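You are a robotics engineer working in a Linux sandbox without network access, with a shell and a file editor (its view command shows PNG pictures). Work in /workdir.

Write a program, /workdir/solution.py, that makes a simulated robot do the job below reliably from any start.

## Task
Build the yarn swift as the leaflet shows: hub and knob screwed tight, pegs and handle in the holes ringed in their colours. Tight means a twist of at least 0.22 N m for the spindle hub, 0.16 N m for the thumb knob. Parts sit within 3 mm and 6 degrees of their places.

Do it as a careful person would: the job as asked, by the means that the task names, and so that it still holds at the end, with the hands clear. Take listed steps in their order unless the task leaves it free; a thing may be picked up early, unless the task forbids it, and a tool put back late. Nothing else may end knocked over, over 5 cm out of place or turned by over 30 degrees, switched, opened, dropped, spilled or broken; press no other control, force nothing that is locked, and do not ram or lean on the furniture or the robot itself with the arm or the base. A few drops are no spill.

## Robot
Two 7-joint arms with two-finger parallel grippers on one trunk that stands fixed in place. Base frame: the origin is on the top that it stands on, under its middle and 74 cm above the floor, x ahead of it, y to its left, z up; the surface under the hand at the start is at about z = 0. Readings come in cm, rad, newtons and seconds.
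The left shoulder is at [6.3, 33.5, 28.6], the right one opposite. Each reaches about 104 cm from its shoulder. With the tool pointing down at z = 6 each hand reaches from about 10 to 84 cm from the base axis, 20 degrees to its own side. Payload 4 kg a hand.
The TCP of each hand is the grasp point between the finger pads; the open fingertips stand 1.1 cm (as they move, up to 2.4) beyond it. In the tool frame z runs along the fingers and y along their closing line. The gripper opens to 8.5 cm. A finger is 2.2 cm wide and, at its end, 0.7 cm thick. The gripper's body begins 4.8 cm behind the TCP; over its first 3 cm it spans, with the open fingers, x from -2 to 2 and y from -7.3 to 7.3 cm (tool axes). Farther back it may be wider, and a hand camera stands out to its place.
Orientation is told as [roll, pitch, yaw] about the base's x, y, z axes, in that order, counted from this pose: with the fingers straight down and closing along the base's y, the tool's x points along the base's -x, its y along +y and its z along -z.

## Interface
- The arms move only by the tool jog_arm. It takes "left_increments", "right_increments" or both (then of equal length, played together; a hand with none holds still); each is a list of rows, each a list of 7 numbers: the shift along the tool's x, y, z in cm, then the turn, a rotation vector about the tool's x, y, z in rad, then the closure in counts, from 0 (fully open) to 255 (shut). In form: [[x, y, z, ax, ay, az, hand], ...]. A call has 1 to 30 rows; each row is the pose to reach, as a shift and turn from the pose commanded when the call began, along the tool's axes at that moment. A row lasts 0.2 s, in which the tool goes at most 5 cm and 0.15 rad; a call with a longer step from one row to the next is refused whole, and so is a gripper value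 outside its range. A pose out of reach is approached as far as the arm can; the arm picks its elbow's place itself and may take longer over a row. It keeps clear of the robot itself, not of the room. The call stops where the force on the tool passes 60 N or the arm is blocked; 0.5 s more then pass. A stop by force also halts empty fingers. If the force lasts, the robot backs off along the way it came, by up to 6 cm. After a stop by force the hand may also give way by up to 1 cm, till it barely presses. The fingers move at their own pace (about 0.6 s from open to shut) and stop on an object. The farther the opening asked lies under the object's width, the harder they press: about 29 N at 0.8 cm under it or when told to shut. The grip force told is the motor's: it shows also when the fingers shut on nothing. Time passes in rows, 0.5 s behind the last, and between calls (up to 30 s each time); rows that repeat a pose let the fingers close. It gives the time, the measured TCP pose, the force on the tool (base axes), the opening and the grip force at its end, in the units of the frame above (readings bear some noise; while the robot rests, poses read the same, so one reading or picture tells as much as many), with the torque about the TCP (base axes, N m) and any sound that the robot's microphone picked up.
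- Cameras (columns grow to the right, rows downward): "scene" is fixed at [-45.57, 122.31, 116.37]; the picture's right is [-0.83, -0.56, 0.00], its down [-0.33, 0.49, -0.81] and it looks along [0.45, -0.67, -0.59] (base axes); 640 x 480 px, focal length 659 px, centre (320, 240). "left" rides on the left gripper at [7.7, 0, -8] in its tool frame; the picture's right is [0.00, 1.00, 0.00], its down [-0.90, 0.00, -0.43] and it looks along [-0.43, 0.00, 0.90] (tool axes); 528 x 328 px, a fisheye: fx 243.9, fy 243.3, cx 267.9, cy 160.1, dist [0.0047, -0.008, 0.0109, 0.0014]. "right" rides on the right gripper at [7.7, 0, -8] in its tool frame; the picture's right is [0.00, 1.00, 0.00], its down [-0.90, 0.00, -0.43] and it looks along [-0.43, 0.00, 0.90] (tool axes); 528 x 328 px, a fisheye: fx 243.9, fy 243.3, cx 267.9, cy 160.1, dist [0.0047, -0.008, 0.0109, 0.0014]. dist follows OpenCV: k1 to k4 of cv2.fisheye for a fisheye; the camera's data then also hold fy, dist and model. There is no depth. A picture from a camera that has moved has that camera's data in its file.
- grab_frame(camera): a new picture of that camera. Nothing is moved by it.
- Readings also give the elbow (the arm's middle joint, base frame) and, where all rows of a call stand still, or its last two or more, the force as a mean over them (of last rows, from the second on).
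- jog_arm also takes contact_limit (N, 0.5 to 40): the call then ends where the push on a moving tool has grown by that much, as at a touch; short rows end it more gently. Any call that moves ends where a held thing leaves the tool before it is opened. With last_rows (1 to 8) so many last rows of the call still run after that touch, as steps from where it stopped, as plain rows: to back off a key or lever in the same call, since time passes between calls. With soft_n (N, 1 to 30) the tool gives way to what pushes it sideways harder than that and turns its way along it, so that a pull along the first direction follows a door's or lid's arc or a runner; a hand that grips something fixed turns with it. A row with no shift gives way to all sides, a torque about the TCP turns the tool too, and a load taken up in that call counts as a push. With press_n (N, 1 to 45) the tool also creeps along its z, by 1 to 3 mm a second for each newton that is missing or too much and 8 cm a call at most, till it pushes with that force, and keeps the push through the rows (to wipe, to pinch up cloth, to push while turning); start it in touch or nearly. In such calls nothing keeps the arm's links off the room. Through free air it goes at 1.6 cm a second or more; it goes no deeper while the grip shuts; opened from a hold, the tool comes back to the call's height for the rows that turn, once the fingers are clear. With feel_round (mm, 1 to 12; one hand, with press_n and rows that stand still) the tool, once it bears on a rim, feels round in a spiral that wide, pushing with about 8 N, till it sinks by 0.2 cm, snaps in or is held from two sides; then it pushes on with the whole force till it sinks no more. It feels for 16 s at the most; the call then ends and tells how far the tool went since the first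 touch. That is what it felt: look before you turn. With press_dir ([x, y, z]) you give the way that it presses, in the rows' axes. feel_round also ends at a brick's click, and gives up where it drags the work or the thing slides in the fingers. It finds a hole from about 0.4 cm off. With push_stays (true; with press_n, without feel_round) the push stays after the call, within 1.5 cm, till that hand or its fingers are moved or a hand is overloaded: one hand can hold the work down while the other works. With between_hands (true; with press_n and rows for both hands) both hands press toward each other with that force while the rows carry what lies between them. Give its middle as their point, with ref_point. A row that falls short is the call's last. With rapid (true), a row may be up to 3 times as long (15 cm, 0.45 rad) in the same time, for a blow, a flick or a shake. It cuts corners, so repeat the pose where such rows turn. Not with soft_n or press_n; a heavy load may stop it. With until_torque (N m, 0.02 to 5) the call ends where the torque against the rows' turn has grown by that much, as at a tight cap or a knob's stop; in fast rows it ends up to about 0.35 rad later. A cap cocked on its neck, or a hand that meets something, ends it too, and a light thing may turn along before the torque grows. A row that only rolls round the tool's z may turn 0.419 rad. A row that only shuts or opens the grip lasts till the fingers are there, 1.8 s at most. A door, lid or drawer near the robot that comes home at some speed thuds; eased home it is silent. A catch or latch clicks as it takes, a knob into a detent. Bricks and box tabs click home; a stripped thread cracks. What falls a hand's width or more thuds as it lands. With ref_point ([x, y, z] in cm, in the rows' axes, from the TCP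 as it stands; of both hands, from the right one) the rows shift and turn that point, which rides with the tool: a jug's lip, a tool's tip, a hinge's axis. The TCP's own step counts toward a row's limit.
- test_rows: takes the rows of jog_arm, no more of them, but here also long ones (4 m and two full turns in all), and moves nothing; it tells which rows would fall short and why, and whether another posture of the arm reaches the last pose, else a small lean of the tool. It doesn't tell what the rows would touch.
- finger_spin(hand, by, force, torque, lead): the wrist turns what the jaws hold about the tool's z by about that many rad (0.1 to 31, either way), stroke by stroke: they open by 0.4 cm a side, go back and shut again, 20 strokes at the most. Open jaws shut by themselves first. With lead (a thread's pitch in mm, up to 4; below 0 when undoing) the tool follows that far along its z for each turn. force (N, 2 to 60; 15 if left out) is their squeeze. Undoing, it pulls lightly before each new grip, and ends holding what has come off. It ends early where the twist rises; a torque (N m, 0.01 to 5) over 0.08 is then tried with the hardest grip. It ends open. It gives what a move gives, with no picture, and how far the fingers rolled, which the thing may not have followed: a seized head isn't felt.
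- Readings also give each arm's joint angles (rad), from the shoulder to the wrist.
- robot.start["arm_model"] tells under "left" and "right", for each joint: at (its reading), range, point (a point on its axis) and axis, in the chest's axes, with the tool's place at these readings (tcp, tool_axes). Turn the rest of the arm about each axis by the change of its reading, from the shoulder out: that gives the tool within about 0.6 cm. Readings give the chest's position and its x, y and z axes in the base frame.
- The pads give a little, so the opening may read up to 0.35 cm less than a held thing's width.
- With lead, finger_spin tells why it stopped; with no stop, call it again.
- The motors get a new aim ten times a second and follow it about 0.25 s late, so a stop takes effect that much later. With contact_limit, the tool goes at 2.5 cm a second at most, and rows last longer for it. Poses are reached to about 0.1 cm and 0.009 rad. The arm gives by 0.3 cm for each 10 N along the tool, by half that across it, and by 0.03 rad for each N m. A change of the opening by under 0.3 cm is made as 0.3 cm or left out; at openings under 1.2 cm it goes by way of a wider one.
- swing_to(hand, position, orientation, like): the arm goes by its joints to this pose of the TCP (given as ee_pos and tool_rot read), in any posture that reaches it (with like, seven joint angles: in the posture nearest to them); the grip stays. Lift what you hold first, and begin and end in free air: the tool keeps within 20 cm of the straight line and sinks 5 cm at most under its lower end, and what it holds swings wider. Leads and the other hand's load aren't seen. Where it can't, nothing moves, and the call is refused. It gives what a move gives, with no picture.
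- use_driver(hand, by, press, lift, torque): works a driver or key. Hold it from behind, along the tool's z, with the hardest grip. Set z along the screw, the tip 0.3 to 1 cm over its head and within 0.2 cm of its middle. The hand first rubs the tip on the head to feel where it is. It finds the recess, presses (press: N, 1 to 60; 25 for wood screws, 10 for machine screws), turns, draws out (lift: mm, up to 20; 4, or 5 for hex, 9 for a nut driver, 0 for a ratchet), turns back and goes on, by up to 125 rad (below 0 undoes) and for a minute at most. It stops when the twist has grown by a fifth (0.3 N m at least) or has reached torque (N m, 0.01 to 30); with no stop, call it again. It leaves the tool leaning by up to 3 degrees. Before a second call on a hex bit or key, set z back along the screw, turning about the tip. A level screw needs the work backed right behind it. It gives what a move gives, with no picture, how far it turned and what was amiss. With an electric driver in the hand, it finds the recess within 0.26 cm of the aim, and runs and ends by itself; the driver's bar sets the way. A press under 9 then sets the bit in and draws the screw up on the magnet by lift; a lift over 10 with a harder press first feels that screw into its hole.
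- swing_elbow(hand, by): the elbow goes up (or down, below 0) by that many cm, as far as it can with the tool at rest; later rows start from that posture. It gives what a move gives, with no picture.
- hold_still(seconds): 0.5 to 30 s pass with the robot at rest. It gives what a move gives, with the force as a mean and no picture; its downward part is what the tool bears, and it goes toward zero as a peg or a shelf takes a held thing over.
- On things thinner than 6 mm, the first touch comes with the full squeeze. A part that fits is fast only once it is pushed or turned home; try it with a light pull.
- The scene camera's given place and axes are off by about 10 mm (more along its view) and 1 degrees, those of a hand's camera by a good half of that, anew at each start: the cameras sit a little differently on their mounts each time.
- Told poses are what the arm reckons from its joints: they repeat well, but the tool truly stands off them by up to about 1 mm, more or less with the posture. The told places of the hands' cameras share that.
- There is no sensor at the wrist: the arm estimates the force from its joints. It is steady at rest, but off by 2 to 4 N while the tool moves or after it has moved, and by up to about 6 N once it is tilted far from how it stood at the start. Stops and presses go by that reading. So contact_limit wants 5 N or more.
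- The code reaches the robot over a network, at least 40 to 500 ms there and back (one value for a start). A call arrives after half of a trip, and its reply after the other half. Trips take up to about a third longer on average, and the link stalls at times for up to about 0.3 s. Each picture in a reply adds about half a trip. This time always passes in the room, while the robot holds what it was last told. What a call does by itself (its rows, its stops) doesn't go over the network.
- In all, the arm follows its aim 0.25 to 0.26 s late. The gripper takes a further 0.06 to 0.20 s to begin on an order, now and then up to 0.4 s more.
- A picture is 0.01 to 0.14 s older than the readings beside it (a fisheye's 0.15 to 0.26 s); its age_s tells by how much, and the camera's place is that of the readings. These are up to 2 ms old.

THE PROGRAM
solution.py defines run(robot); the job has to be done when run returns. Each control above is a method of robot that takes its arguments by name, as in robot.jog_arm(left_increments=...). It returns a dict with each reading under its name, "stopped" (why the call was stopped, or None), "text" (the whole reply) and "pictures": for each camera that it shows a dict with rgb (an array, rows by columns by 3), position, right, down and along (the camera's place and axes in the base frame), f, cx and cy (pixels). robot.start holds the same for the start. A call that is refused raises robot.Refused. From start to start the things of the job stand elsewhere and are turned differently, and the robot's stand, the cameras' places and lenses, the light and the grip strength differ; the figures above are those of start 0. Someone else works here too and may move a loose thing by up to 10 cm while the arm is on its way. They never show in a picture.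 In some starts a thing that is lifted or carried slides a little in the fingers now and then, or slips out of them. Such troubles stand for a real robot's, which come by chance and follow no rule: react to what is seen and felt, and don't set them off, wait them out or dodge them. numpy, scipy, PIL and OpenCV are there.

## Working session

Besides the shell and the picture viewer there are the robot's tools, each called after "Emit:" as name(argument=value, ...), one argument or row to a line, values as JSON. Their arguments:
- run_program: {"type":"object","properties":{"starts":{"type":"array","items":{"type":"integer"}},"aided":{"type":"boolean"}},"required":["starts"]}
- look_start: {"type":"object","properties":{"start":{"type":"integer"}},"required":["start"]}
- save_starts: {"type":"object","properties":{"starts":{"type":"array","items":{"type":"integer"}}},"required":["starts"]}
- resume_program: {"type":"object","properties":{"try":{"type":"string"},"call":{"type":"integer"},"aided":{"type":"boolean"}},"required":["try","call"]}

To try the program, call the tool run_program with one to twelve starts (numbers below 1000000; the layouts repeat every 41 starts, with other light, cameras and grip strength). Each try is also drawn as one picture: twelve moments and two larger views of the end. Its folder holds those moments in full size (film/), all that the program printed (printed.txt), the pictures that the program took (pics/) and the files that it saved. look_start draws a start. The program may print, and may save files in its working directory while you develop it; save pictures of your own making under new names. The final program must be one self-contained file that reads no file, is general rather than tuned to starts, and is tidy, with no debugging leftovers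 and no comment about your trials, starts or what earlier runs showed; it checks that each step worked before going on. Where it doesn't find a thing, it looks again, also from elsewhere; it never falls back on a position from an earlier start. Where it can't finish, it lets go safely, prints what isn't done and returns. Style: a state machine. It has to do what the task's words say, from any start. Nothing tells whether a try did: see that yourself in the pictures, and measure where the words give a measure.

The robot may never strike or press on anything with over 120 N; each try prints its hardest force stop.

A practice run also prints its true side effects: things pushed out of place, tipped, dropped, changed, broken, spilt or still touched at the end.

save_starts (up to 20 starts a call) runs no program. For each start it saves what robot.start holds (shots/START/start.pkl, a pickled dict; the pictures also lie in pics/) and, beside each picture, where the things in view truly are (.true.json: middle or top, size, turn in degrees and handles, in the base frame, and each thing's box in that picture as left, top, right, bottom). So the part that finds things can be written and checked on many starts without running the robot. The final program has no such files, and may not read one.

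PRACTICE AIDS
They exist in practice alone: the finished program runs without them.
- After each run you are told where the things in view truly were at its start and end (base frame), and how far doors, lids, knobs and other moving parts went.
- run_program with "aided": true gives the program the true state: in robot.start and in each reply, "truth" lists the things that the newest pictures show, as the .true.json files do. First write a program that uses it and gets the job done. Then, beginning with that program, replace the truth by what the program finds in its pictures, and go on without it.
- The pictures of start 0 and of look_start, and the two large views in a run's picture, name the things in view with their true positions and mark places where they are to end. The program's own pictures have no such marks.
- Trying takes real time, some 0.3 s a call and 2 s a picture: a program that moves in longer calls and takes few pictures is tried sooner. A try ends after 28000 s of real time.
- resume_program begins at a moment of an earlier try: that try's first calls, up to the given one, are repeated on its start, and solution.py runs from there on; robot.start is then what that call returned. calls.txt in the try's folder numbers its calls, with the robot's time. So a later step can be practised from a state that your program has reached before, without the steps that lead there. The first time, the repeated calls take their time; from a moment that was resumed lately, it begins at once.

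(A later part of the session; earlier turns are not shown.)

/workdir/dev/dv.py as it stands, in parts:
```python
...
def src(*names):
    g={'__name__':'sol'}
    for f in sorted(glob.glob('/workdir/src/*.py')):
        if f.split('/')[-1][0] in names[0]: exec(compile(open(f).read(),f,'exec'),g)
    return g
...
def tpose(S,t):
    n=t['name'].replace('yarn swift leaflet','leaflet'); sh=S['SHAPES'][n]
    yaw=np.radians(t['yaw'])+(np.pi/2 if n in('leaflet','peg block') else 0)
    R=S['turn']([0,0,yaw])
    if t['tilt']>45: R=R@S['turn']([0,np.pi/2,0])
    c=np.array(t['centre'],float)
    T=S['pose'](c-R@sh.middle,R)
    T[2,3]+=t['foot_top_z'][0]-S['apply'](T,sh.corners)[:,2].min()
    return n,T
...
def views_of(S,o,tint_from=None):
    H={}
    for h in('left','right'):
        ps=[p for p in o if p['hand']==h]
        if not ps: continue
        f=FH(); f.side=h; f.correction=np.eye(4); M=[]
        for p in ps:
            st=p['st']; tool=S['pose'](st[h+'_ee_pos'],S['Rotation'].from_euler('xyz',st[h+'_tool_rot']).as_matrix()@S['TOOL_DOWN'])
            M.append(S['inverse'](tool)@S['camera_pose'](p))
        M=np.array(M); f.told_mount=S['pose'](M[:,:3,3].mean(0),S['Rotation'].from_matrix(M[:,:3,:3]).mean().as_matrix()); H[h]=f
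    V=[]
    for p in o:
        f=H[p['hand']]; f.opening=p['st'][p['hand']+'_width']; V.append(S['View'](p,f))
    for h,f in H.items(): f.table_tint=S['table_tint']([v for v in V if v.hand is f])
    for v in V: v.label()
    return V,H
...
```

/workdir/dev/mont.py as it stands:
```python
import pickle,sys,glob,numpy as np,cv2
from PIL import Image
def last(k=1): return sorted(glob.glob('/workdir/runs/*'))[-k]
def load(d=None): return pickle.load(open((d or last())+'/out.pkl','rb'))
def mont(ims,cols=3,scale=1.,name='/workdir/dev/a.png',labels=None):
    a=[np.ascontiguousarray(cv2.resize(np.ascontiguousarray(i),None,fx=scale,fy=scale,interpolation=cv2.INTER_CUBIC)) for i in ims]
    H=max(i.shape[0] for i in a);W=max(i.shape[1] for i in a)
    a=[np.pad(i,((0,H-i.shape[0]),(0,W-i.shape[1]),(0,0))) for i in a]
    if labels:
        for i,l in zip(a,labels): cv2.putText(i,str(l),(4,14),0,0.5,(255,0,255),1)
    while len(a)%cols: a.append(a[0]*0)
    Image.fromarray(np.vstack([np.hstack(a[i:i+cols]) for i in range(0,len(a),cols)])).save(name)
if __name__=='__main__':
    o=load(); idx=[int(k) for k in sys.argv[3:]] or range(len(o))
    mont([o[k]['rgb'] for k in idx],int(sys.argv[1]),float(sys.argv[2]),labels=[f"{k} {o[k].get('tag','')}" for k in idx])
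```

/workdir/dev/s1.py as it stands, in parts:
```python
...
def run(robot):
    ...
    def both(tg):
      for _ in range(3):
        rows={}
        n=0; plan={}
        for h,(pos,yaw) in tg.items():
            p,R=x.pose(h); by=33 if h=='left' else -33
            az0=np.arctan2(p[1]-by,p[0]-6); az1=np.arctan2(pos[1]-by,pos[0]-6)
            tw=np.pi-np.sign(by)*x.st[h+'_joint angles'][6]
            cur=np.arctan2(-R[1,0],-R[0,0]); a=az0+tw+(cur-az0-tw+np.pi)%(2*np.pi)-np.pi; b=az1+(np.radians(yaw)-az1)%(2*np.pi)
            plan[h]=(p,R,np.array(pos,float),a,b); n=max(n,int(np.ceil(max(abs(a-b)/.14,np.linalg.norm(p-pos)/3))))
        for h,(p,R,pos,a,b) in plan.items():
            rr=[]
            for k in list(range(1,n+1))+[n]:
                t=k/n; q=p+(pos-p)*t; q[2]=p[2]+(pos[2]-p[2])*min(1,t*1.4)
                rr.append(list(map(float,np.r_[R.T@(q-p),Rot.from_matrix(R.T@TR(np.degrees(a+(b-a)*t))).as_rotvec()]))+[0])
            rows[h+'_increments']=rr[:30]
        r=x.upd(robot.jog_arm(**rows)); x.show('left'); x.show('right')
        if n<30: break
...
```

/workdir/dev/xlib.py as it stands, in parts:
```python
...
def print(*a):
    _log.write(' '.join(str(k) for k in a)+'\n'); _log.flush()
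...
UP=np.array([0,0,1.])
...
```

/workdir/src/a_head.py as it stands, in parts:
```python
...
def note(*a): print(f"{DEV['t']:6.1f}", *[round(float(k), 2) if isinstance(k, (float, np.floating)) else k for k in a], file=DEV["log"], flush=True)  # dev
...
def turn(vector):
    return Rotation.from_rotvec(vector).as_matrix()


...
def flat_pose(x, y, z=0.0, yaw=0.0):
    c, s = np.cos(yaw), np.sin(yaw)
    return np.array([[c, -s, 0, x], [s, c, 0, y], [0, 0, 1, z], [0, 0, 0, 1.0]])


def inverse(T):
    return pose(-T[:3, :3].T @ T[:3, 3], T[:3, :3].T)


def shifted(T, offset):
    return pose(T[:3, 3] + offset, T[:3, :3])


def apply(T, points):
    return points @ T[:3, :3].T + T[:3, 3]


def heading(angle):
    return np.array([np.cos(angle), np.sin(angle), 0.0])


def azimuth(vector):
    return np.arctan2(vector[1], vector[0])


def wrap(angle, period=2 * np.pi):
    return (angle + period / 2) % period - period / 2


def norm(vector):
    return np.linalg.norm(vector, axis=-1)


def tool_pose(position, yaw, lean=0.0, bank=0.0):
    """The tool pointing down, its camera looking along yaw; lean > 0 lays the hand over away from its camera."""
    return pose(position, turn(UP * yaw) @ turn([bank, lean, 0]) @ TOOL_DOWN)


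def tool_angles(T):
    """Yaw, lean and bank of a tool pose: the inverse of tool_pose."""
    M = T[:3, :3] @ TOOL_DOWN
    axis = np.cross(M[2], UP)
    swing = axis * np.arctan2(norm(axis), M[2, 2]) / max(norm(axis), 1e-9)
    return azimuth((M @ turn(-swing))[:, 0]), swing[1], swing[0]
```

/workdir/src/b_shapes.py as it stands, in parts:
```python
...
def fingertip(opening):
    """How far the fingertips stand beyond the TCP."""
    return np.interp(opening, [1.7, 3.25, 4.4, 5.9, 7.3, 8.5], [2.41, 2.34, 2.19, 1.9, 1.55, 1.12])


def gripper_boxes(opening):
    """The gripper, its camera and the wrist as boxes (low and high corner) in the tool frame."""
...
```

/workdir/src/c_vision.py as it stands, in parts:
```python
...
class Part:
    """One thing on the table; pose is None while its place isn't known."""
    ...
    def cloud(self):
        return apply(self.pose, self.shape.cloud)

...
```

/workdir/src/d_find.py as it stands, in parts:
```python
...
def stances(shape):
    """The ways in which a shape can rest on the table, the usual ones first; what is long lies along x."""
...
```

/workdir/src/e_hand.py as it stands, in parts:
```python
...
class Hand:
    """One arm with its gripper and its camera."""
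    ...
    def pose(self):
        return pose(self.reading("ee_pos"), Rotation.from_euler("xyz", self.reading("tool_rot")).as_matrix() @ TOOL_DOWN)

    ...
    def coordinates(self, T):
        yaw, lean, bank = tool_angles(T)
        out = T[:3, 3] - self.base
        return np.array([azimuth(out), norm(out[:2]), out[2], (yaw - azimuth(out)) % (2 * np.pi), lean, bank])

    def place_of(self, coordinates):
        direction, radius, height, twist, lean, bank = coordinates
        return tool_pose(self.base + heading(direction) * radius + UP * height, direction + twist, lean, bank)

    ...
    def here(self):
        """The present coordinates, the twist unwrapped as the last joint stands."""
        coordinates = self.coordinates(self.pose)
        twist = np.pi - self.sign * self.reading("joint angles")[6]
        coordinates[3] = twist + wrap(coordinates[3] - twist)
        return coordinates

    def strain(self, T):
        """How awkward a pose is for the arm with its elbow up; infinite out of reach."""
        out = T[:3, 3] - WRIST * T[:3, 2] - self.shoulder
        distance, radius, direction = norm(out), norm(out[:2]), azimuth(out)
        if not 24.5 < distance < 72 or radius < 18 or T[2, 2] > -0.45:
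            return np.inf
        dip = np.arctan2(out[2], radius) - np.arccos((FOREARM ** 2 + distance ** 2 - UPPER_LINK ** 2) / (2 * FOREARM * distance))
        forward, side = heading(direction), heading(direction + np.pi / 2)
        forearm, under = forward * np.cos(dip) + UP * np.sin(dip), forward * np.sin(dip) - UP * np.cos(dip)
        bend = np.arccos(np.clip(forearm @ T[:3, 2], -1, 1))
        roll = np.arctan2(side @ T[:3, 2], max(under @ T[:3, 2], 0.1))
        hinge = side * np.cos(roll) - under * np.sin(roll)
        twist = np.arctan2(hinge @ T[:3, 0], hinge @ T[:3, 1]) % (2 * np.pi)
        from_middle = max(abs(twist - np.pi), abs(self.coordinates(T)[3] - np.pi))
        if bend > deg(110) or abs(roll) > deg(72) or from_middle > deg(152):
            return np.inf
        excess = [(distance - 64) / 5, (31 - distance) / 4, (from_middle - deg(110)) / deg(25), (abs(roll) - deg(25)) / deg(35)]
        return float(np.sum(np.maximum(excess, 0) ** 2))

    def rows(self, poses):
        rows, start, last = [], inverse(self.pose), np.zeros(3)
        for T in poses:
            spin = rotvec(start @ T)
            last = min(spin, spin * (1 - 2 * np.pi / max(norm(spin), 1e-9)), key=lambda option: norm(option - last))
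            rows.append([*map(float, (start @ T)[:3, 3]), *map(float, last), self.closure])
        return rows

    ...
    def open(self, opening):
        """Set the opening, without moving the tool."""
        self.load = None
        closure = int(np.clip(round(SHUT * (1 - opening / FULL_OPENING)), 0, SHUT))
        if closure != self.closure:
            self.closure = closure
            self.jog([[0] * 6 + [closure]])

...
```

```bash
cd /workdir; cat > src/f_plan.py <<'E'

# ---------------------------------------------------------------- the leaflet's steps

class Step(NamedTuple):
    part: str
    on: str  # the part by which its place is told
    place: np.ndarray
    entry: float = 0.0  # how far above its place it first meets the work
    thread: float = 0.0  # how far above its place it rests before it is screwed down
    tight: float = 0.0


HUB_TOP = FOOT_HEIGHT + HUB_HEIGHT
ARM_LEVEL = HUB_TOP + RING_HEIGHT
KNOB_LEVEL = ARM_LEVEL + ARM_HEIGHT + RING_HEIGHT
SPINDLE_TOP = FOOT_HEIGHT + SPINDLE_LENGTH

STEPS = [
    Step("studded foot bar", "site", np.eye(4)),
    Step("cross foot bar", "studded foot bar", flat_pose(0, 0, 0, np.pi / 2), STUD_TOP - FOOT_HEIGHT / 2),
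    Step("spindle hub", "studded foot bar", flat_pose(0, 0, FOOT_HEIGHT), STUD_TOP - FOOT_HEIGHT, 0.7, 0.22),
    Step("bearing ring", "studded foot bar", flat_pose(0, 0, HUB_TOP), SPINDLE_TOP - HUB_TOP),
    Step("lower arm", "studded foot bar", flat_pose(0, 0, ARM_LEVEL), SPINDLE_TOP - ARM_LEVEL),
    Step("upper arm", "lower arm", flat_pose(0, 0, 0, np.pi / 2), SPINDLE_TOP - ARM_LEVEL - ARM_HEIGHT / 2),
    Step("bearing ring", "studded foot bar", flat_pose(0, 0, KNOB_LEVEL - RING_HEIGHT), SPINDLE_TOP - KNOB_LEVEL + RING_HEIGHT),
    Step("thumb knob", "studded foot bar", flat_pose(0, 0, KNOB_LEVEL), SPINDLE_TOP - KNOB_LEVEL, 0.85, 0.16),
    *[Step("skein peg", arm, flat_pose(side * PEG_HOLE, 0, ARM_HEIGHT - TENON), TENON)
      for arm in ("lower arm", "upper arm") for side in (1, -1)],
    Step("winding handle", "upper arm", flat_pose(HANDLE_HOLE, 0, ARM_HEIGHT - TENON), TENON),
]

# The half sizes that the four bars cover, seen from above in the site's axes, in the order in which they are built.
FOOTPRINTS = {"studded foot bar": (13, 1.8), "cross foot bar": (1.8, 13), "lower arm": (20, 1.5), "upper arm": (1.5, 20)}
# How many of these bars are built while a thing still has to be kept clear of them; four for all others.
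BARS_BEFORE = {"studded foot bar": 0, "cross foot bar": 1, "spindle hub": 2, "lower arm": 2, "peg block": 2, "upper arm": 3}


# ---------------------------------------------------------------- grasps

# Each part's width between the pads, and the levels on the standing part between which the pads hold it.
GRIPS = {"studded foot bar": (3.6, 0.5, 2.7), "cross foot bar": (3.6, 0.5, 2.7), "lower arm": (3.0, 0.35, 2.2),
         "upper arm": (3.0, 0.35, 2.2), "spindle hub": (3.58, 1.3, 3.0), "bearing ring": (3.1, 0.1, 0.8),
         "thumb knob": (3.4, 0.3, 1.9), "skein peg": (1.4, 3.6, 7.0), "winding handle": (2.2, 2.7, 4.7)}
LYING_GRIPS = {"spindle hub": (1.7, 1.4), "bearing ring": (0.4, 0.6), "thumb knob": (1.2, 0.9), "skein peg": (5.0, 1.0),
               "winding handle": (3.7, 1.0)}
LOOK_HEIGHT = 7.0


class Grasp(NamedTuple):
    tool: np.ndarray
    width: float
    cost: float


class Move(NamedTuple):
    """A part, who takes it and how, and where it is to go."""
    part: Part
    hand: Hand
    hold: np.ndarray  # the part's pose in the tool frame
    width: float
    opening: float
    goal: np.ndarray = None


def pad_pose(centre, yaw, lean, width, lowest, band):
    """The tool pose whose pads reach down to the lowest level and, within the band of levels, are centred on the point."""
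    x, z = np.meshgrid(np.linspace(-1.1, 1.1, 23), fingertip(width) - np.linspace(0, 3.0, 31))
    T = tool_pose((0, 0, 0), yaw, lean)
    pad = apply(T, np.c_[x.ravel(), 0 * x.ravel(), z.ravel()])
    lift = lowest - pad[:, 2].min()
    middle = pad[(band[0] <= pad[:, 2] + lift) & (pad[:, 2] + lift <= band[1])].mean(0)
    return shifted(T, (centre[0] - middle[0], centre[1] - middle[1], lift))


def grasps(part):
    """The ways to take hold of the part as it lies."""
    width, low, high = GRIPS[part.name]
    origin, axis = part.pose[:3, 3], part.pose[:3, 2]
    if part.shape.is_turned and abs(axis[2]) < 0.7:
        along, depth = LYING_GRIPS[part.name]
        centre = origin + along * axis
        return [Grasp(pad_pose(centre, azimuth(axis) + flip, deg(lean), width, max(0.12, centre[2] - depth), centre[2] + np.array([-0.2, 0.2])),
                      width, abs(abs(lean) - 50) / 30) for flip in (0, np.pi) for lean in (-55, -45, -35, -15, 0, 15, 35, 45, 55)]
    floor = part.cloud[:, 2].min()
    if not part.shape.is_turned:
        width = width if abs(axis[2]) > 0.7 else part.shape.boxes[0, 1, 2]
        ways = [(part.middle + heading(part.yaw + flip) * offset, part.yaw + flip, lean, cost + (lean / 22) ** 2)
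                for flip in (0, np.pi) for offset, cost in ((3.5, 0), (5.0, 0.7), (-3.5, 1.0), (7.0, 3.0), (-6.0, 3.0)) for lean in (0, -15, 15, -30, 30)]
    else:
        yaws = part.yaw + deg(np.arange(0, 360, 45 if part.name == "thumb knob" else 15))
        leans = (0, -15, 15, -28, 28, -40, 40) if axis[2] > 0 else (-45, 45, -35, 55)
        ways = [(origin, yaw, lean, (lean / 20) ** 2 * (axis[2] > 0)) for yaw in yaws for lean in leans]
    band = (floor + low, floor + high)
    return [Grasp(pad_pose(centre, yaw, deg(lean), width, band[0], band), width, cost) for centre, yaw, lean, cost in ways]


def righted(T, angle=0.0):
    """The rotation of T after the least turn that leaves its z axis at that angle from the vertical."""
    axis = np.cross(T[:3, 2], UP)
    return turn(axis / max(norm(axis), 1e-9) * (np.arctan2(norm(axis), T[2, 2]) - angle)) @ T[:3, :3]


def resting(shape, rotation, x, y):
    """The pose in which the shape, turned so, rests on the table with its middle over the point."""
    T = pose((0, 0, 0), rotation)
    return shifted(T, np.r_[(x, y) - apply(T, shape.middle)[:2], -apply(T, shape.corners)[:, 2].min()])


def box_gap(boxes, T, points, limit):
    """The least distance, up to the limit, from the boxes at pose T to the points (x, y, z and a margin of their own)."""
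    local = (points[:, :3] - T[:3, 3]) @ T[:3, :3]
    near = ((local > boxes[:, 0].min(0) - limit - 1) & (local < boxes[:, 1].max(0) + limit + 1)).all(1)
    outside = np.maximum(np.maximum(boxes[:, None, 0] - local[near], local[near] - boxes[:, None, 1]), 0)
    return (norm(outside) - points[near, 3]).min(initial=limit)


def box_corners(boxes, T):
    picks = np.array(list(itertools.product((0, 1), repeat=3)))
    return apply(T, boxes[:, picks, np.arange(3)].reshape(-1, 3))


def crowding(gap):
    return 6 * max(0.0, 1 - gap) ** 2 if gap > 0.12 else np.inf


def ease(hand, points):
    """A rough cost of working straight down at the points."""
    radius = norm(points[..., :2] - hand.base[:2])
    return np.where((24 < radius) & (radius < 69), np.maximum(0, np.maximum((33 - radius) / 5, (radius - 57) / 6)) ** 2, np.inf)


def rim(part):
    """A few points round the part, seen from above, and last of all its middle."""
    hull = cv2.convexHull(apply(part.pose, part.shape.corners)[:, :2].astype(np.float32))[:, 0]
    hull = np.vstack([hull, hull[:1]])
    length = np.r_[0, np.cumsum(norm(np.diff(hull, axis=0)))]
    marks = np.linspace(0, length[-1], int(length[-1] / 2) + 5)
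    return np.vstack([np.c_[np.interp(marks, length, hull[:, 0]), np.interp(marks, length, hull[:, 1])], part.middle[:2]])


def room_left(name, points, bars):
    """By how much a thing's rim, in the site's axes, keeps clear enough of those bars to be fetched; below 0 it doesn't."""
    room = np.full(points.shape[:-2], np.inf)
    for bar in bars:
        gaps = norm(np.maximum(np.abs(points) - FOOTPRINTS[bar], 0))
        room = np.minimum(room, gaps.min(-1) - 2.5)
        if "arm" in bar and name in GRIPS:
            room = np.minimum(room, gaps[..., -1] - (8.5 if name == "upper arm" else 7.0))
    return room


def bars_before(name):
    return list(FOOTPRINTS)[:BARS_BEFORE.get(name, 4)]


# ---------------------------------------------------------------- the scene and plans in it

class Scene:
    """What is known of the table and the things on it."""

    def __init__(self, hands):
        self.hands = hands
        self.table, self.site = None, None
        self.leaflet, self.block = Part("leaflet"), Part("peg block")
        self.fixtures = [self.leaflet, Part("trunk", np.eye(4))] + [Part("arm base", pose(hand.base)) for hand in hands]
        self.loose, self.built = [Part(step.part) for step in STEPS], []

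    @property
    def things(self):
        return [part for part in [*self.fixtures, self.block, *self.loose, *self.built] if part.pose is not None]

    def part(self, name):
        return next(part for part in self.built + self.loose if part.name == name)

    def place(self, step):
        return (self.site if step.on == "site" else self.part(step.on).pose) @ step.place

    def on_table(self, points, margin=0.0):
        return (np.abs((points[..., :2] - self.table[:2, 3]) @ self.table[:2, :2]) < TABLE_HALF - margin).all(-1)

    def obstacles(self, without=None):
        clouds = [(part.cloud, 0.7 * (part in self.fixtures)) for part in self.things if part is not without]
        return np.vstack([np.c_[cloud, np.full(len(cloud), margin)] for cloud, margin in clouds])

    def gap(self, boxes, T, obstacles, limit=2.0):
        """The room round the boxes at pose T: to the obstacles, the wall and whatever stands beside the table."""
        corners = apply(inverse(self.table), box_corners(boxes, T))
        beside = np.maximum(TABLE_HALF[1] + 14 - np.abs(corners[:, 1]), corners[:, 2] - 28)
        return min(box_gap(boxes, T, obstacles, limit), TABLE_HALF[0] - 2 - corners[:, 0].max(), beside.min())

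    def shaft_gap(self, tool, opening, obstacles):
        """The room that the gripper has on its way straight down to the pose."""
        boxes = gripper_boxes(opening)
        return min(self.gap(boxes, shifted(tool, UP * lift), obstacles) for lift in (0.4, 2.5, 5.0, 8.0))

    def grip_room(self, part, grasp, obstacles):
        """The cost and the opening with which the fingers best get round the part."""
        boxes = gripper_boxes(grasp.width)
        own = np.c_[part.cloud, np.zeros(len(part.cloud))]
        if box_corners(boxes[[1, 2, 3, 5, 6, 7, 8, 9, 10, 11]], grasp.tool)[:, 2].min() < 0.1 or box_gap(boxes[8:], grasp.tool, own, 1) < 0.1:
            return np.inf, 0
        best = (np.inf, 0)
        for spare, cost in ((1.8, 0), (1.0, 0.8), (0.45, 3.0)):
            if cost < best[0]:
                best = min(best, (cost + crowding(self.shaft_gap(grasp.tool, grasp.width + spare, obstacles)), grasp.width + spare))
        return best

    def drop_room(self, move, obstacles):
        """The cost of the gripper's closeness to other things where it lets go."""
        tool = move.goal @ inverse(move.hold)
        lowest = box_corners(gripper_boxes(move.width), tool)[:, 2].min()
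        return crowding(self.shaft_gap(tool, move.width + 0.8, obstacles)) + (np.inf if lowest < -0.9 else max(0, -3 * lowest))

    def goal_costs(self, move, goals):
        """The move once for each goal (cost, pose) that the hand can bring the part to, with its cost."""
        for cost, goal in goals:
            tool = goal @ inverse(move.hold)
            cost += move.hand.strain(tool) if abs(tool[2, 1]) < 0.25 else np.inf
            if cost < np.inf:
                yield cost + max(0, tool[2, 2] + 0.7) * 3, move._replace(goal=goal)

    def moves(self, part, goals, busy, straight=False):
        """The ways to bring the part to one of the goals, the cheapest first; busy is the hand that is at work."""
        obstacles, queue, order, rooms, given = self.obstacles(part), [], itertools.count(), {}, []

        def push(cost, *entry):
            if cost < np.inf:
                heapq.heappush(queue, (cost, next(order), *entry))

        for index, grasp in enumerate(grasps(part)):
            hold = inverse(grasp.tool) @ part.pose
            for hand in self.hands if not straight or hold[2, 2] < -0.995 else ():
                strain = max(hand.strain(grasp.tool), hand.strain(shifted(grasp.tool, UP * LOOK_HEIGHT)))
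                travel = 0.15 * abs(hand.coordinates(grasp.tool)[3] - hand.here[3]) + 0.5 * (hand is not busy)
                push(grasp.cost + strain + travel, "grip", (index, hand), Move(part, hand, hold, grasp.width, 0), grasp)
        while queue:
            cost, _, stage, key, move, grasp = heapq.heappop(queue)
            if stage == "grip":
                if key[0] not in rooms:
                    rooms[key[0]] = self.grip_room(part, grasp, obstacles)
                push(cost + rooms[key[0]][0], "goal", key, move._replace(opening=rooms[key[0]][1]), grasp)
            elif stage == "goal":
                twist = move.hand.coordinates(grasp.tool)[3]
                for extra, option in self.goal_costs(move, goals):
                    end_twist = move.hand.coordinates(option.goal @ inverse(move.hold))[3]
                    extra += 0.15 * abs(end_twist - twist) + 2 * straight * max(0, deg(225) - end_twist)
                    push(cost + extra, "drop", key, option, grasp)
            elif given.count(key) >= 2:
                continue
            elif stage == "drop":
                push(cost + self.drop_room(move, obstacles), "ready", key, move, grasp)
            else:
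                given.append(key)
                DEV["cost"] = cost  # dev
                yield move

    def seats(self, step, part):
        """The poses (cost, pose) in which the part counts as fitted."""
        place = shifted(self.place(step), UP * step.thread)
        if part.shape.is_turned:
            return [(0.0, pose(place[:3, 3], turn(UP * yaw) @ righted(part.pose))) for yaw in deg(np.arange(0, 360, 15))]
        seats = [place, place @ flat_pose(0, 0, 0, np.pi)]
        crank = np.array([HANDLE_HOLE, 0, 0])
        return [(min(3.0, *(ease(hand, apply(T, crank)) for hand in self.hands)) * (part.name == "upper arm"), T) for T in seats]

    def spots(self, part, count=8):
        """Poses (cost, pose) on the table in which the part is out of the way, easy to reach and, if need be, righted."""
        if not part.shape.is_turned:
            level = min((stance[:3, :3] for stance in stances(part.shape)), key=lambda R: -R[2] @ part.pose[2, :3])
            rotations, yaws, spins = [level], deg(np.arange(0, 180, 15)), (0, np.pi)
        else:
            if part.pose[2, 2] < -0.7:
                rotations = [part.pose[:3, :3] @ turn(heading(a) * np.pi / 2) for a in deg(np.arange(0, 360, 45))]
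            else:
                stays_lying = part.name == "skein peg" or part.name == "winding handle" and not part.upright
                rotations = [righted(part.pose, np.pi / 2 * stays_lying)]
            yaws, spins = [0.0], deg(np.arange(0, 360, 30))
        model = Part(part.name, resting(part.shape, rotations[0], 0, 0))
        points = rim(model)
        if part.shape.is_turned:
            points = np.vstack([[heading(a)[:2] * norm(points).max() for a in deg(np.arange(0, 360, 45))], (0, 0)])
        x, y, yaw = (a.ravel() for a in np.meshgrid(np.arange(6, 66, 2.0), np.arange(-60, 61, 2.0), yaws))
        c, s = np.cos(yaw)[:, None], np.sin(yaw)[:, None]
        world = np.dstack([x[:, None] + c * points[:, 0] - s * points[:, 1], y[:, None] + s * points[:, 0] + c * points[:, 1]])
        free = self.distances(world, part).min(1)
        room = room_left(part.name, (world - self.site[:2, 3]) @ self.site[:2, :2], bars_before(part.name))
        eases = np.array([ease(hand, world[:, -1]) for hand in self.hands])
        cost = (norm(world[:, -1] - part.middle[:2]) / 25 + (np.maximum(0, 7 - free) / 3) ** 2 + np.maximum(0, 2 - room) / 2
                + eases.min(0) + np.minimum(eases.max(0), 4) / 4)
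        cost[(free < 2.5) | (room < 0.3) | ~self.on_table(world, 4).all(1)] = np.inf
        goals = []
        for _ in range(count):
            k = cost.argmin()
            if cost[k] < np.inf:
                goals += [(cost[k], resting(part.shape, turn(UP * (yaw[k] + spin)) @ R, x[k], y[k])) for R in rotations for spin in spins]
                cost[np.hypot(x - x[k], y - y[k]) + 10 * np.abs(wrap(yaw - yaw[k], np.pi)) < 7] = np.inf
        return goals

    def distances(self, points, without):
        """How far each point lies from the nearest thing, seen from above."""
        def cells(points):
            return tuple(np.moveaxis(np.clip(2 * points[..., :2] + 200, 0, 399).astype(int), -1, 0))

        free = np.ones((400, 400), np.uint8)
        free[cells(self.obstacles(without))] = 0
        return cv2.distanceTransform(free, cv2.DIST_L2, 5)[cells(points)] / 2

    def best_site(self):
        """Where to build: in easy reach of both hands, with room for the arms and little to clear away."""
        bar = self.part("studded foot bar")
        grid = np.meshgrid(np.arange(20, 47, 1.5), np.arange(-27, 28, 1.5), deg(np.arange(0, 180, 10)))
        x, y, yaw = (np.r_[own, values.ravel()] for own, values in zip((*bar.pose[:2, 3], bar.yaw), grid))
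        centre, along, across = np.c_[x, y], np.c_[np.cos(yaw), np.sin(yaw)], np.c_[-np.sin(yaw), np.cos(yaw)]
        cost = np.r_[0 if bar.upright else np.inf, np.full(len(x) - 1, 1.5)] + sum(np.minimum(ease(hand, centre), 8) for hand in self.hands)
        holes = [centre + side * PEG_HOLE * way for side in (-1, 1) for way in (along, across)]
        peg_hands = [hand for hand in self.hands if ease(hand, self.block.middle) < np.inf] or self.hands
        cost += sum(np.minimum(np.min([ease(hand, hole) for hand in peg_hands], 0), 8) for hole in holes) / 2
        cost += sum(30 * ~self.on_table(centre + side * 15 * way) for side in (-1, 1) for way in (along, across))
        rings = []
        for part in self.things:
            away = rim(part)[None] - centre[:, None]
            local = np.dstack([np.sum(away * along[:, None], 2), np.sum(away * across[:, None], 2)])
            room = room_left(part.name, local, bars_before(part.name))
            if part.name == "bearing ring":
                rings.append(room)
                room = room_left(part.name, local, bars_before("spindle hub"))
            if part in self.loose and part.name != "skein peg":
                cost += (room < 0) * (3 + part.shape.size[0] / 10) + 0.1 * np.clip(2 - room, 0, 2)
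            else:
                cost += 10 * np.maximum(0, -room)
                cost += (part is not self.block) * np.maximum(0, 22 - norm(away).min(1)) ** 2 / 8
        cost += 3 * (np.max(rings, 0) < 0)
        k = cost.argmin()
        note("site", x[k], y[k], np.degrees(yaw[k]), "cost", cost[k], "stays" * (k == 0))  # dev
        return flat_pose(x[k], y[k], 0, yaw[k]), k == 0

    def room_of(self, part, bars):
        return room_left(part.name, (rim(part) - self.site[:2, 3]) @ self.site[:2, :2], bars)

    def blockers(self, step):
        """The loose parts that have to be cleared away before the step."""
        return [part for part in self.loose if step.part in bars_before(part.name) and part.name != "skein peg"
                and self.room_of(part, [step.part]) < -0.7]

    def route(self, hand, start, end, opening, load=None, hold=None):
        """Tool poses that lead from start to end (the hand's coordinates) over and round everything; None if none do."""
        obstacles, boxes = self.obstacles(load), gripper_boxes(opening)

        def is_free(coordinates, margin=1.5):
            T = hand.place_of(coordinates)
            bodies = [(boxes, T)] + ([(load.shape.boxes, T @ hold)] if load else [])
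            return all(box_corners(*body)[:, 2].min() > margin and self.gap(*body, obstacles) > margin for body in bodies)

        def at(coordinates, height):
            return np.r_[coordinates[:2], max(coordinates[2], height), coordinates[3:]]

        def clear_above(coordinates):
            return next((c for c in (at(coordinates, coordinates[2] + lift) for lift in range(0, 26, 2)) if is_free(c, 1.9)), coordinates)

        first, last = clear_above(start), clear_above(end)
        options = []
        for height in (0, 10, 14, 18, 22, 27, 32, 38):
            options.append((height, [at(first, height), at(last, height)]))
            for share, radius in itertools.product((0.5, 0.1, 0.9), (40, 32, 50)):
                via = [np.array([start[0] + share * (end[0] - start[0]), radius, height, twist, 0, 0]) for twist in (start[3], end[3])]
                options.append((height + 12, [at(first, min(height, first[2] + 5)), *via, at(last, min(height, last[2] + 5))]))
        for _, keys in sorted(options, key=lambda option: option[0]):
            way = between(keys)
            strains = (hand.strain(hand.place_of(c)) for c in way[::2])
            if all(strain < np.inf for strain in itertools.dropwhile(np.isinf, strains)) and all(map(is_free, way[1::2])):
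                return [hand.place_of(c) for c in [*way, end]]
        return None


def between(keys):
    """Hand coordinates that lead evenly from one key to the next, about a row apart."""
    way = [keys[0]]
    for a, b in zip(keys, keys[1:]):
        change = b - a
        shift = norm(np.array([change[0] * max(a[1], b[1]), change[1], change[2]]))
        angle = norm(np.array([change[0] + change[3], change[4], change[5]]))
        count = int(max(shift / (0.9 * ROW_SHIFT), angle / (0.9 * ROW_TURN))) + 1
        way += [a + change * k / count for k in range(1, count + 1)]
    return way
E
cat > dev/p1.py <<'E'
# planner dry run on true layouts
from dv import *
import os
S=src('abcdef'); globals().update({k:v for k,v in S.items() if not k.startswith('__')})
S['DEV']['log']=open(os.devnull,'w')
def layout(n):
    T={}
    for f in glob.glob(f'/workdir/shots/{n}/**/*.true.json',recursive=True):
        j=json.load(open(f)); j=j if isinstance(j,list) else j.get('things',j)
        for t in j: T[(t['name'],tuple(t['centre']))]=t
    return list(T.values())
class R: pass
def teleport(h,T):
    h.readings[h.side+'_ee_pos']=T[:3,3]; h.readings[h.side+'_tool_rot']=Rotation.from_matrix(T[:3,:3]@TOOL_DOWN).as_euler('xyz')
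    h.readings[h.side+'_joint angles']=[0]*6+[h.sign*(np.pi-h.coordinates(T)[3])]
def setup(n):
    r=R(); r.start=pickle.load(open(f'/workdir/shots/{n}/start.pkl','rb')); rd=dict(r.start)
    hands=[Hand(r,s,rd) for s in('left','right')]; sc=Scene(hands)
    for t in layout(n):
        if t['name'].replace('yarn swift ','') not in SHAPES: continue
        nm,T=tpose(S,t)
        p=sc.leaflet if nm=='leaflet' else sc.block if nm=='peg block' else next((p for p in sc.loose if p.name==nm and p.pose is None),None)
        if p: p.pose=T
    if sc.leaflet.pose[:3,0]@sc.leaflet.pose[:3,3]<0: sc.leaflet.pose=sc.leaflet.pose@flat_pose(0,0,0,np.pi)
    a=deg(45) if n==2 else 0
    sc.table=flat_pose(0,0,0,a)@flat_pose((58 if n==2 else 76)-42.5,-25 if n==2 else 0)
    sc.loose=[p for p in sc.loose if p.pose is not None]
    for h in hands: teleport(h,h.place_of([h.sign*deg(60),32,34,np.pi,0,0]))
    return sc,hands
def choose(sc,part,goals,busy,straight=False):
    for m in itertools.islice(sc.moves(part,goals,busy,straight),8):
        h=m.hand; g=part.pose@inverse(m.hold)
        a=sc.route(h,h.here,h.coordinates(shifted(g,UP*LOOK_HEIGHT)),m.opening)
        b=sc.route(h,h.coordinates(g),h.coordinates(shifted(m.goal@inverse(m.hold),UP*5)),m.width,part,m.hold)
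        if a and b: return m,max(T[2,3] for T in b)
    return None,0
if __name__=='__main__':
  for n in map(int,sys.argv[1:]) if len(sys.argv)>1 else range(30):
    sc,hands=setup(n); t0=time.time(); busy=None
    sc.site,stays=sc.best_site(); out=f"{n:2} ({sc.site[0,3]:.0f},{sc.site[1,3]:.0f},{np.degrees(azimuth(sc.site[:,0])):.0f}) miss{13-len(sc.loose)}"
    def do(m,z,tag):
        global busy,out
        h=m.hand; lean=np.degrees(tool_angles(m.part.pose@inverse(m.hold))[1]); m.part.pose=m.goal; teleport(h,shifted(m.goal@inverse(m.hold),UP*9))
        if busy not in(None,h): teleport(busy,busy.place_of([busy.sign*deg(60),32,34,np.pi,0,0]))
        busy=h; c=S['DEV']['cost']
        out+=f" {tag}{m.part.name.split()[0][:3]}{h.side[0].upper()}"+(f"{c:.0f}" if c>2.5 else '')+(f"<{lean:.0f}" if abs(lean)>1 else '')+(f"^{z:.0f}" if z>25 else '')+(f"o{m.opening-m.width:.1f}" if m.opening-m.width<1.5 else '')
    for step in STEPS:
        parts=sorted([p for p in sc.loose if p.name==step.part],key=lambda p:sc.room_of(p,FOOTPRINTS))
        if not parts: continue
        for b in sc.blockers(step):
            m,z=choose(sc,b,sc.spots(b),busy)
            if m: do(m,z,'~')
            else: out+=f" NOCLEAR({b.name})"
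        part=parts[0]
        if not(step is STEPS[0] and stays):
          for k in range(3):
            m,z=choose(sc,part,sc.seats(step,part),busy,step.thread>0)
            if m: do(m,z,''); break
            m,z=choose(sc,part,sc.spots(part),busy)
            if m: do(m,z,'~')
            else: out+=f" FAIL({part.name})"; break
          else: out+=' LOOP'
        part.pose=sc.place(step) if not m or part.shape.is_turned else part.pose
        sc.loose.remove(part); sc.built.append(part)
    print(out,f"{time.time()-t0:.0f}s",flush=True)
E
cd dev; ls ../shots/0 ../shots/0/pics; m=None; sed -i 's/sc,hands=setup(n); t0=time.time(); busy=None/sc,hands=setup(n); t0=time.time(); busy=m=None/' p1.py; timeout 550 python3 p1.py 0 1 2 3 4 5
```

```text
../shots/0:
pics
start.pkl

../shots/0/pics:
000_left.json
000_left.png
000_left.true.json
000_right.json
000_right.png
000_right.true.json
000_scene.json
000_scene.png
000_scene.true.jsonTraceback (most recent call last):
  File "/workdir/dev/p1.py", line 40, in <module>
    sc.site,stays=sc.best_site(); out=f"{n:2} ({sc.site[0,3]:.0f},{sc.site[1,3]:.0f},{np.degrees(azimuth(sc.site[:,0])):.0f}) miss{13-len(sc.loose)}"
                  ~~~~~~~~~~~~^^
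  File "/workdir/src/f_plan.py", line 334, in best_site
    note("site", x[k], y[k], np.degrees(yaw[k]), "cost", cost[k], "stays" * (k == 0))  # dev
                                                                  ~~~~~~~~^~~~~~~~~~
TypeError: can't multiply sequence by non-int of type 'numpy.bool'
```

```bash
cd /workdir; sed -i 's/"stays" \* (k == 0)/"stays" * int(k == 0)/' src/f_plan.py; cd dev; (timeout 550 python3 p1.py $(seq 0 14) > /tmp/p_a.txt 2>&1 &  timeout 550 python3 p1.py $(seq 15 29) > /tmp/p_b.txt 2>&1; wait); cat /tmp/p_a.txt /tmp/p_b.txt
```

```text
 0 (34,-2,0) miss0 stuL croL ~spiL3<-45 spiL beaR3<-15 lowR<15 uppR<-15 beaL ~thuR3<-15 thuR skeR skeR skeR<-15 skeR winL<-15^27 5s
 1 (28,-2,150) miss0 ~thuR stuR<-15 croR FAIL(spindle hub) beaL lowL<-15 uppR<-15^27 beaL thuL skeR3<-15 skeR<-15 skeR<-15 skeR winR 5s
 2 (38,-16,10) miss0 stuR croRo1.0 FAIL(spindle hub) beaR lowR uppR beaR thuR skeR<15 skeR skeR skeR winR^27 6s
 3 (28,-3,0) miss0 stuL croL ~spiR4<55 spiR beaR lowR uppR^27 beaL6<-40 thuR skeR<-15 skeR skeR^27 skeR winR^27 4s
 4 (32,-3,0) miss0 ~thuR stuR croR ~spiR3<-35 spiL beaL lowL uppR11<-15o0.5 beaR thuR skeR skeR<-15 skeR skeR<-15 winR^27 6s
 5 (28,9,0) miss0 stuR croR FAIL(spindle hub) beaL lowL<-15 uppR beaL<-15 thuL skeL skeL skeR skeR winR<-15 3s
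 6 (26,12,10) miss0 stuR croL<-15 FAIL(spindle hub) beaR lowL3<-15 uppL beaL thuL skeL skeL skeL skeR winR 4s
 7 (35,-10,50) miss0 ~thuL stuL<15 croL ~spiL5<-35 spiL beaL lowR uppR beaR thuR skeR skeR<-15 skeR skeR winL 6s
 8 (23,14,10) miss0 stuR croR FAIL(spindle hub) beaR<15 lowL<-15 uppL3 beaL thuR skeR skeR skeR skeR winR 5s
 9 (26,-8,10) miss0 stuL croL FAIL(spindle hub) beaL lowR uppR7<-15 beaL thuL skeR skeR skeR skeR winR^27 5s
10 (26,-4,10) miss0 stuR croR FAIL(spindle hub) beaR<15 lowL<-15^27 uppR^27 beaL thuL skeR<-15 skeR<-15 skeR skeL<15^27 winR 4s
11 (29,12,140) miss0 stuL<-15 croR FAIL(spindle hub) beaL lowL3<-30 uppR^27 beaL<-15 thuL skeR skeR skeR skeR winR 5s
12 (28,6,160) miss0 stuL croL ~spiL5<-45 spiL beaL<-15 lowL<-15 uppL beaL thuL3 skeL skeR skeR skeR winR 4s
13 (30,6,150) miss0 stuR ~thuR croL FAIL(spindle hub) beaL lowL<-15 uppL beaL<-15 thuL skeL skeL skeL skeL winR 5s
14 (34,2,160) miss0 ~spiL4<-35 stuL croL<-15 spiL beaL lowL<-15 uppR beaL thuL skeR skeR skeR<-15^27 skeR<-15 winR^27 5s
15 (28,9,4) miss0 croR FAIL(spindle hub) beaR lowL<-15 uppL beaL3<-15 thuL skeL skeL skeL skeL^27 winL 4s
16 (34,12,30) miss0 stuR croL3<-15 FAIL(spindle hub) beaL lowL<-15 uppR beaL thuR skeR skeR skeR skeR winR 5s
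17 (28,9,50) miss0 stuR croL FAIL(spindle hub) beaL lowL<-15 ~winL uppL<-15 beaL thuR skeR skeR skeR skeR^27 winR 5s
18 (28,-8,90) miss0 stuL croL FAIL(spindle hub) beaL lowL uppR^32 beaR thuR skeR skeR skeR skeR winR 5s
19 (29,0,120) miss0 stuR croR4<-15 FAIL(spindle hub) beaL lowL^32 uppLo1.0 beaL3<-15 thuR skeR skeL skeL skeL^27 winL<15 4s
20 (20,-10,100) miss0 stuL croL ~spiL6<-35 spiL beaL<-15 lowR<-15 uppR beaR thuR skeR<-15 skeR<-15 skeR skeR<-15^31 winR 6s
21 (22,12,60) miss1 stuR croR beaR<-15 lowL uppR beaR thuR skeR<-15 skeR skeR^32 skeR winR<-15^27 5s
22 (32,21,140) miss0 stuR croR FAIL(spindle hub) beaR<15 lowL<-15^27 uppL^27 beaL4<-28 thuL skeL<-15 skeL skeL^27 skeL winL<15 4s
23 (24,10,150) miss0 stuR croR ~spiL4<-45 spiL beaR lowL uppL beaL thuL skeL skeR skeR skeR winR 4s
24 (34,27,60) miss0 stuR croR<15 FAIL(spindle hub) beaR lowL uppR beaL thuL skeL skeL skeL skeR<15 winL 5s
25 (32,10,150) miss0 stuR ~thuR croR ~spiL5<-45 spiL beaL<-15 lowL<-15 uppL beaR3<15 thuR skeR skeR skeR skeR winL<15 4s
26 (26,9,70) miss0 stuR croL4o1.0 FAIL(spindle hub) beaL lowL<-15 uppL4o1.0 beaL3<-28 thuL skeL skeL skeR skeR winL<-15 5s
27 (28,-10,60) miss0 stuL croR FAIL(spindle hub) beaL lowL<-15 uppL beaL thuL skeR<-15 skeR<-15 skeR skeR winR 5s
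28 (29,14,60) miss0 stuR croL<-15 ~spiR5<45 spiR beaL lowL<-15 uppL beaL thuL skeL skeL skeL skeR winR 5s
29 (28,10,120) miss0 stuR croR FAIL(spindle hub) beaL lowL<-15 uppL beaL thuR skeR skeR skeL skeL winR 4s
```

```bash
cd /workdir; python3 - <<'E'
p='src/e_hand.py'; s=open(p).read()
a=s.index("        roll = np.arctan2(side @"); b=s.index("    def rows(self")
s=s[:a]+'''        strain = np.inf
        for branch in (1, -1) if bend < deg(110) else ():
            roll = np.arctan2(branch * side @ T[:3, 2], branch * under @ T[:3, 2])
            hinge = side * np.cos(roll) - under * np.sin(roll)
            twist = abs(np.arctan2(-hinge @ T[:3, 0], -hinge @ T[:3, 1]))
            if abs(roll) < deg(125 if branch > 0 else 50) and twist < deg(152):
                excess = [(distance - 64) / 5, (31 - distance) / 4, (twist - deg(110)) / deg(25), (abs(roll) - deg(30)) / deg(50)]
                strain = min(strain, np.sum(np.maximum(excess, 0) ** 2) + (branch < 0))
        return strain

'''+s[b:]
open(p,'w').write(s)
E
cd dev; cat > p2.py <<'E'
from p1 import *
for n in map(int,sys.argv[1:]):
    sc,hands=setup(n); sc.site,_=sc.best_site()
    for nm,T in(('studded foot bar',sc.site),('cross foot bar',sc.site@flat_pose(0,0,0,np.pi/2))):
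        p=sc.part(nm); p.pose=T; sc.loose.remove(p); sc.built.append(p)
    hub=sc.part('spindle hub'); ob=sc.obstacles(hub); goals=sc.spots(hub); s=''
    for g in grasps(hub):
        hold=inverse(g.tool)@hub.pose
        if hold[2,2]>-0.4: continue
        st=[h.strain(g.tool) for h in hands]; r=sc.grip_room(hub,g,ob)[0]
        gc=[min([c+sc.drop_room(m,ob) for c,m in sorted(sc.goal_costs(Move(hub,h,hold,g.width,0),goals),key=lambda e:e[0])[:5]],default=np.inf) for h in hands]
        s+=f" |{np.degrees(tool_angles(g.tool)[1]):.0f} {st[0]:.0f},{st[1]:.0f} r{r:.0f} g{gc[0]:.0f},{gc[1]:.0f}"
    m,z=choose(sc,hub,goals,None)
    print(n,hub.middle[:2].round(),round(np.degrees(azimuth(hub.pose[:,2]))),s.replace('inf','-'),'=>',m and m.hand.side)
E
python3 p2.py 1 2 5 6 8 9 10 11 13 15 16 17 18 19 22 24 26 27 29
```

```text
1 [44. 16.] -37  |35 -,0 r- g-,- |45 -,1 r- g0,1 |55 -,1 r- g1,1 |-55 0,0 r- g2,1 |-45 0,0 r- g2,1 |-35 0,0 r- g3,2 => None
2 [ 19. -17.] -96  |35 -,- r4 g-,- |45 -,- r4 g1,1 |55 -,- r4 g1,1 |-55 -,- r- g2,3 |-45 -,- r4 g2,3 |-35 0,- r4 g3,3 => None
5 [16. 15.] -161  |35 -,2 r- g-,- |45 -,- r- g-,4 |55 -,- r- g1,1 |-55 0,1 r- g3,2 |-45 2,1 r- g2,2 |-35 -,1 r- g3,3 => None
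6 [31. 25.] -81  |35 -,1 r0 g-,- |45 -,4 r1 g2,4 |55 -,- r2 g1,1 |-55 0,3 r- g3,2 |-45 0,2 r- g5,2 |-35 0,1 r0 g-,4 => right
8 [50. 52.] 10  |35 -,- r1 g-,- |45 -,- r- g-,2 |55 -,- r- g-,2 |-55 -,- r- g2,2 |-45 1,- r- g2,2 |-35 0,- r- g3,3 => None
9 [23. 30.] -151  |35 -,0 r- g-,- |45 -,2 r- g1,1 |55 -,4 r- g1,1 |-55 -,2 r- g3,2 |-45 -,1 r- g3,2 |-35 -,0 r- g3,3 => None
10 [14.  3.] 161  |35 -,- r- g-,- |45 -,- r- g-,0 |55 -,- r- g0,0 |-55 2,0 r- g2,2 |-45 3,0 r- g2,2 |-35 3,0 r- g3,2 => None
11 [17. 30.] 75  |35 -,- r- g-,- |45 -,- r- g-,2 |55 -,- r- g2,2 |-55 1,- r- g4,2 |-45 -,- r- g-,2 |-35 -,- r- g9,3 => None
13 [45. 22.] -30  |35 -,2 r1 g-,- |45 -,- r- g2,1 |55 -,- r- g1,1 |-55 0,- r- g2,1 |-45 0,- r- g3,1 |-35 0,2 r- g4,2 => None
15 [ 6. 49.] 5  |35 -,- r0 g-,- |45 -,- r0 g3,- |55 -,- r0 g2,2 |-55 0,- r- g5,2 |-45 1,- r0 g-,2 |-35 -,- r0 g8,4 => None
16 [46. 64.] 37  |35 -,- r0 g-,- |45 -,- r- g-,3 |55 -,- r- g2,3 |-55 -,- r- g3,2 |-45 -,- r- g3,3 |-35 0,- r- g3,3 => None
17 [20. 29.] 93  |35 -,- r0 g-,- |45 -,- r0 g2,- |55 -,- r0 g2,2 |-55 3,- r- g3,2 |-45 -,- r0 g4,2 |-35 -,- r0 g4,3 => None
18 [33. 23.] 96  |35 -,- r0 g-,- |45 -,- r0 g0,1 |55 -,- r0 g1,1 |-55 1,- r- g3,1 |-45 2,- r0 g3,1 |-35 3,- r0 g3,2 => left
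19 [38. 21.] 87  |35 -,- r0 g-,- |45 -,- r0 g-,1 |55 -,- r0 g2,1 |-55 1,- r- g-,1 |-45 1,- r0 g-,1 |-35 1,- r0 g8,2 => None
22 [20. 51.] -49  |35 -,- r0 g-,- |45 -,- r0 g3,2 |55 -,- r0 g2,2 |-55 0,- r- g3,2 |-45 1,- r- g4,2 |-35 2,- r0 g5,3 => left
24 [16. 52.] -13  |35 -,- r0 g-,- |45 -,- r0 g2,2 |55 -,- r0 g2,2 |-55 0,- r- g4,3 |-45 0,- r- g5,3 |-35 0,- r0 g7,3 => left
26 [32. 47.] 147  |35 -,- r0 g-,- |45 -,- r0 g1,2 |55 -,- r0 g1,2 |-55 1,- r- g3,2 |-45 2,- r0 g3,1 |-35 3,- r0 g3,3 => left
27 [28. 38.] 53  |35 -,- r0 g-,- |45 -,- r0 g1,1 |55 -,- r0 g1,1 |-55 0,- r- g5,2 |-45 0,- r0 g-,2 |-35 0,- r0 g-,2 => None
29 [37. 40.] -179  |35 -,- r0 g-,- |45 -,- r- g2,2 |55 -,- r- g2,2 |-55 -,- r- g3,2 |-45 -,- r- g3,2 |-35 -,- r- g3,3 => None
```

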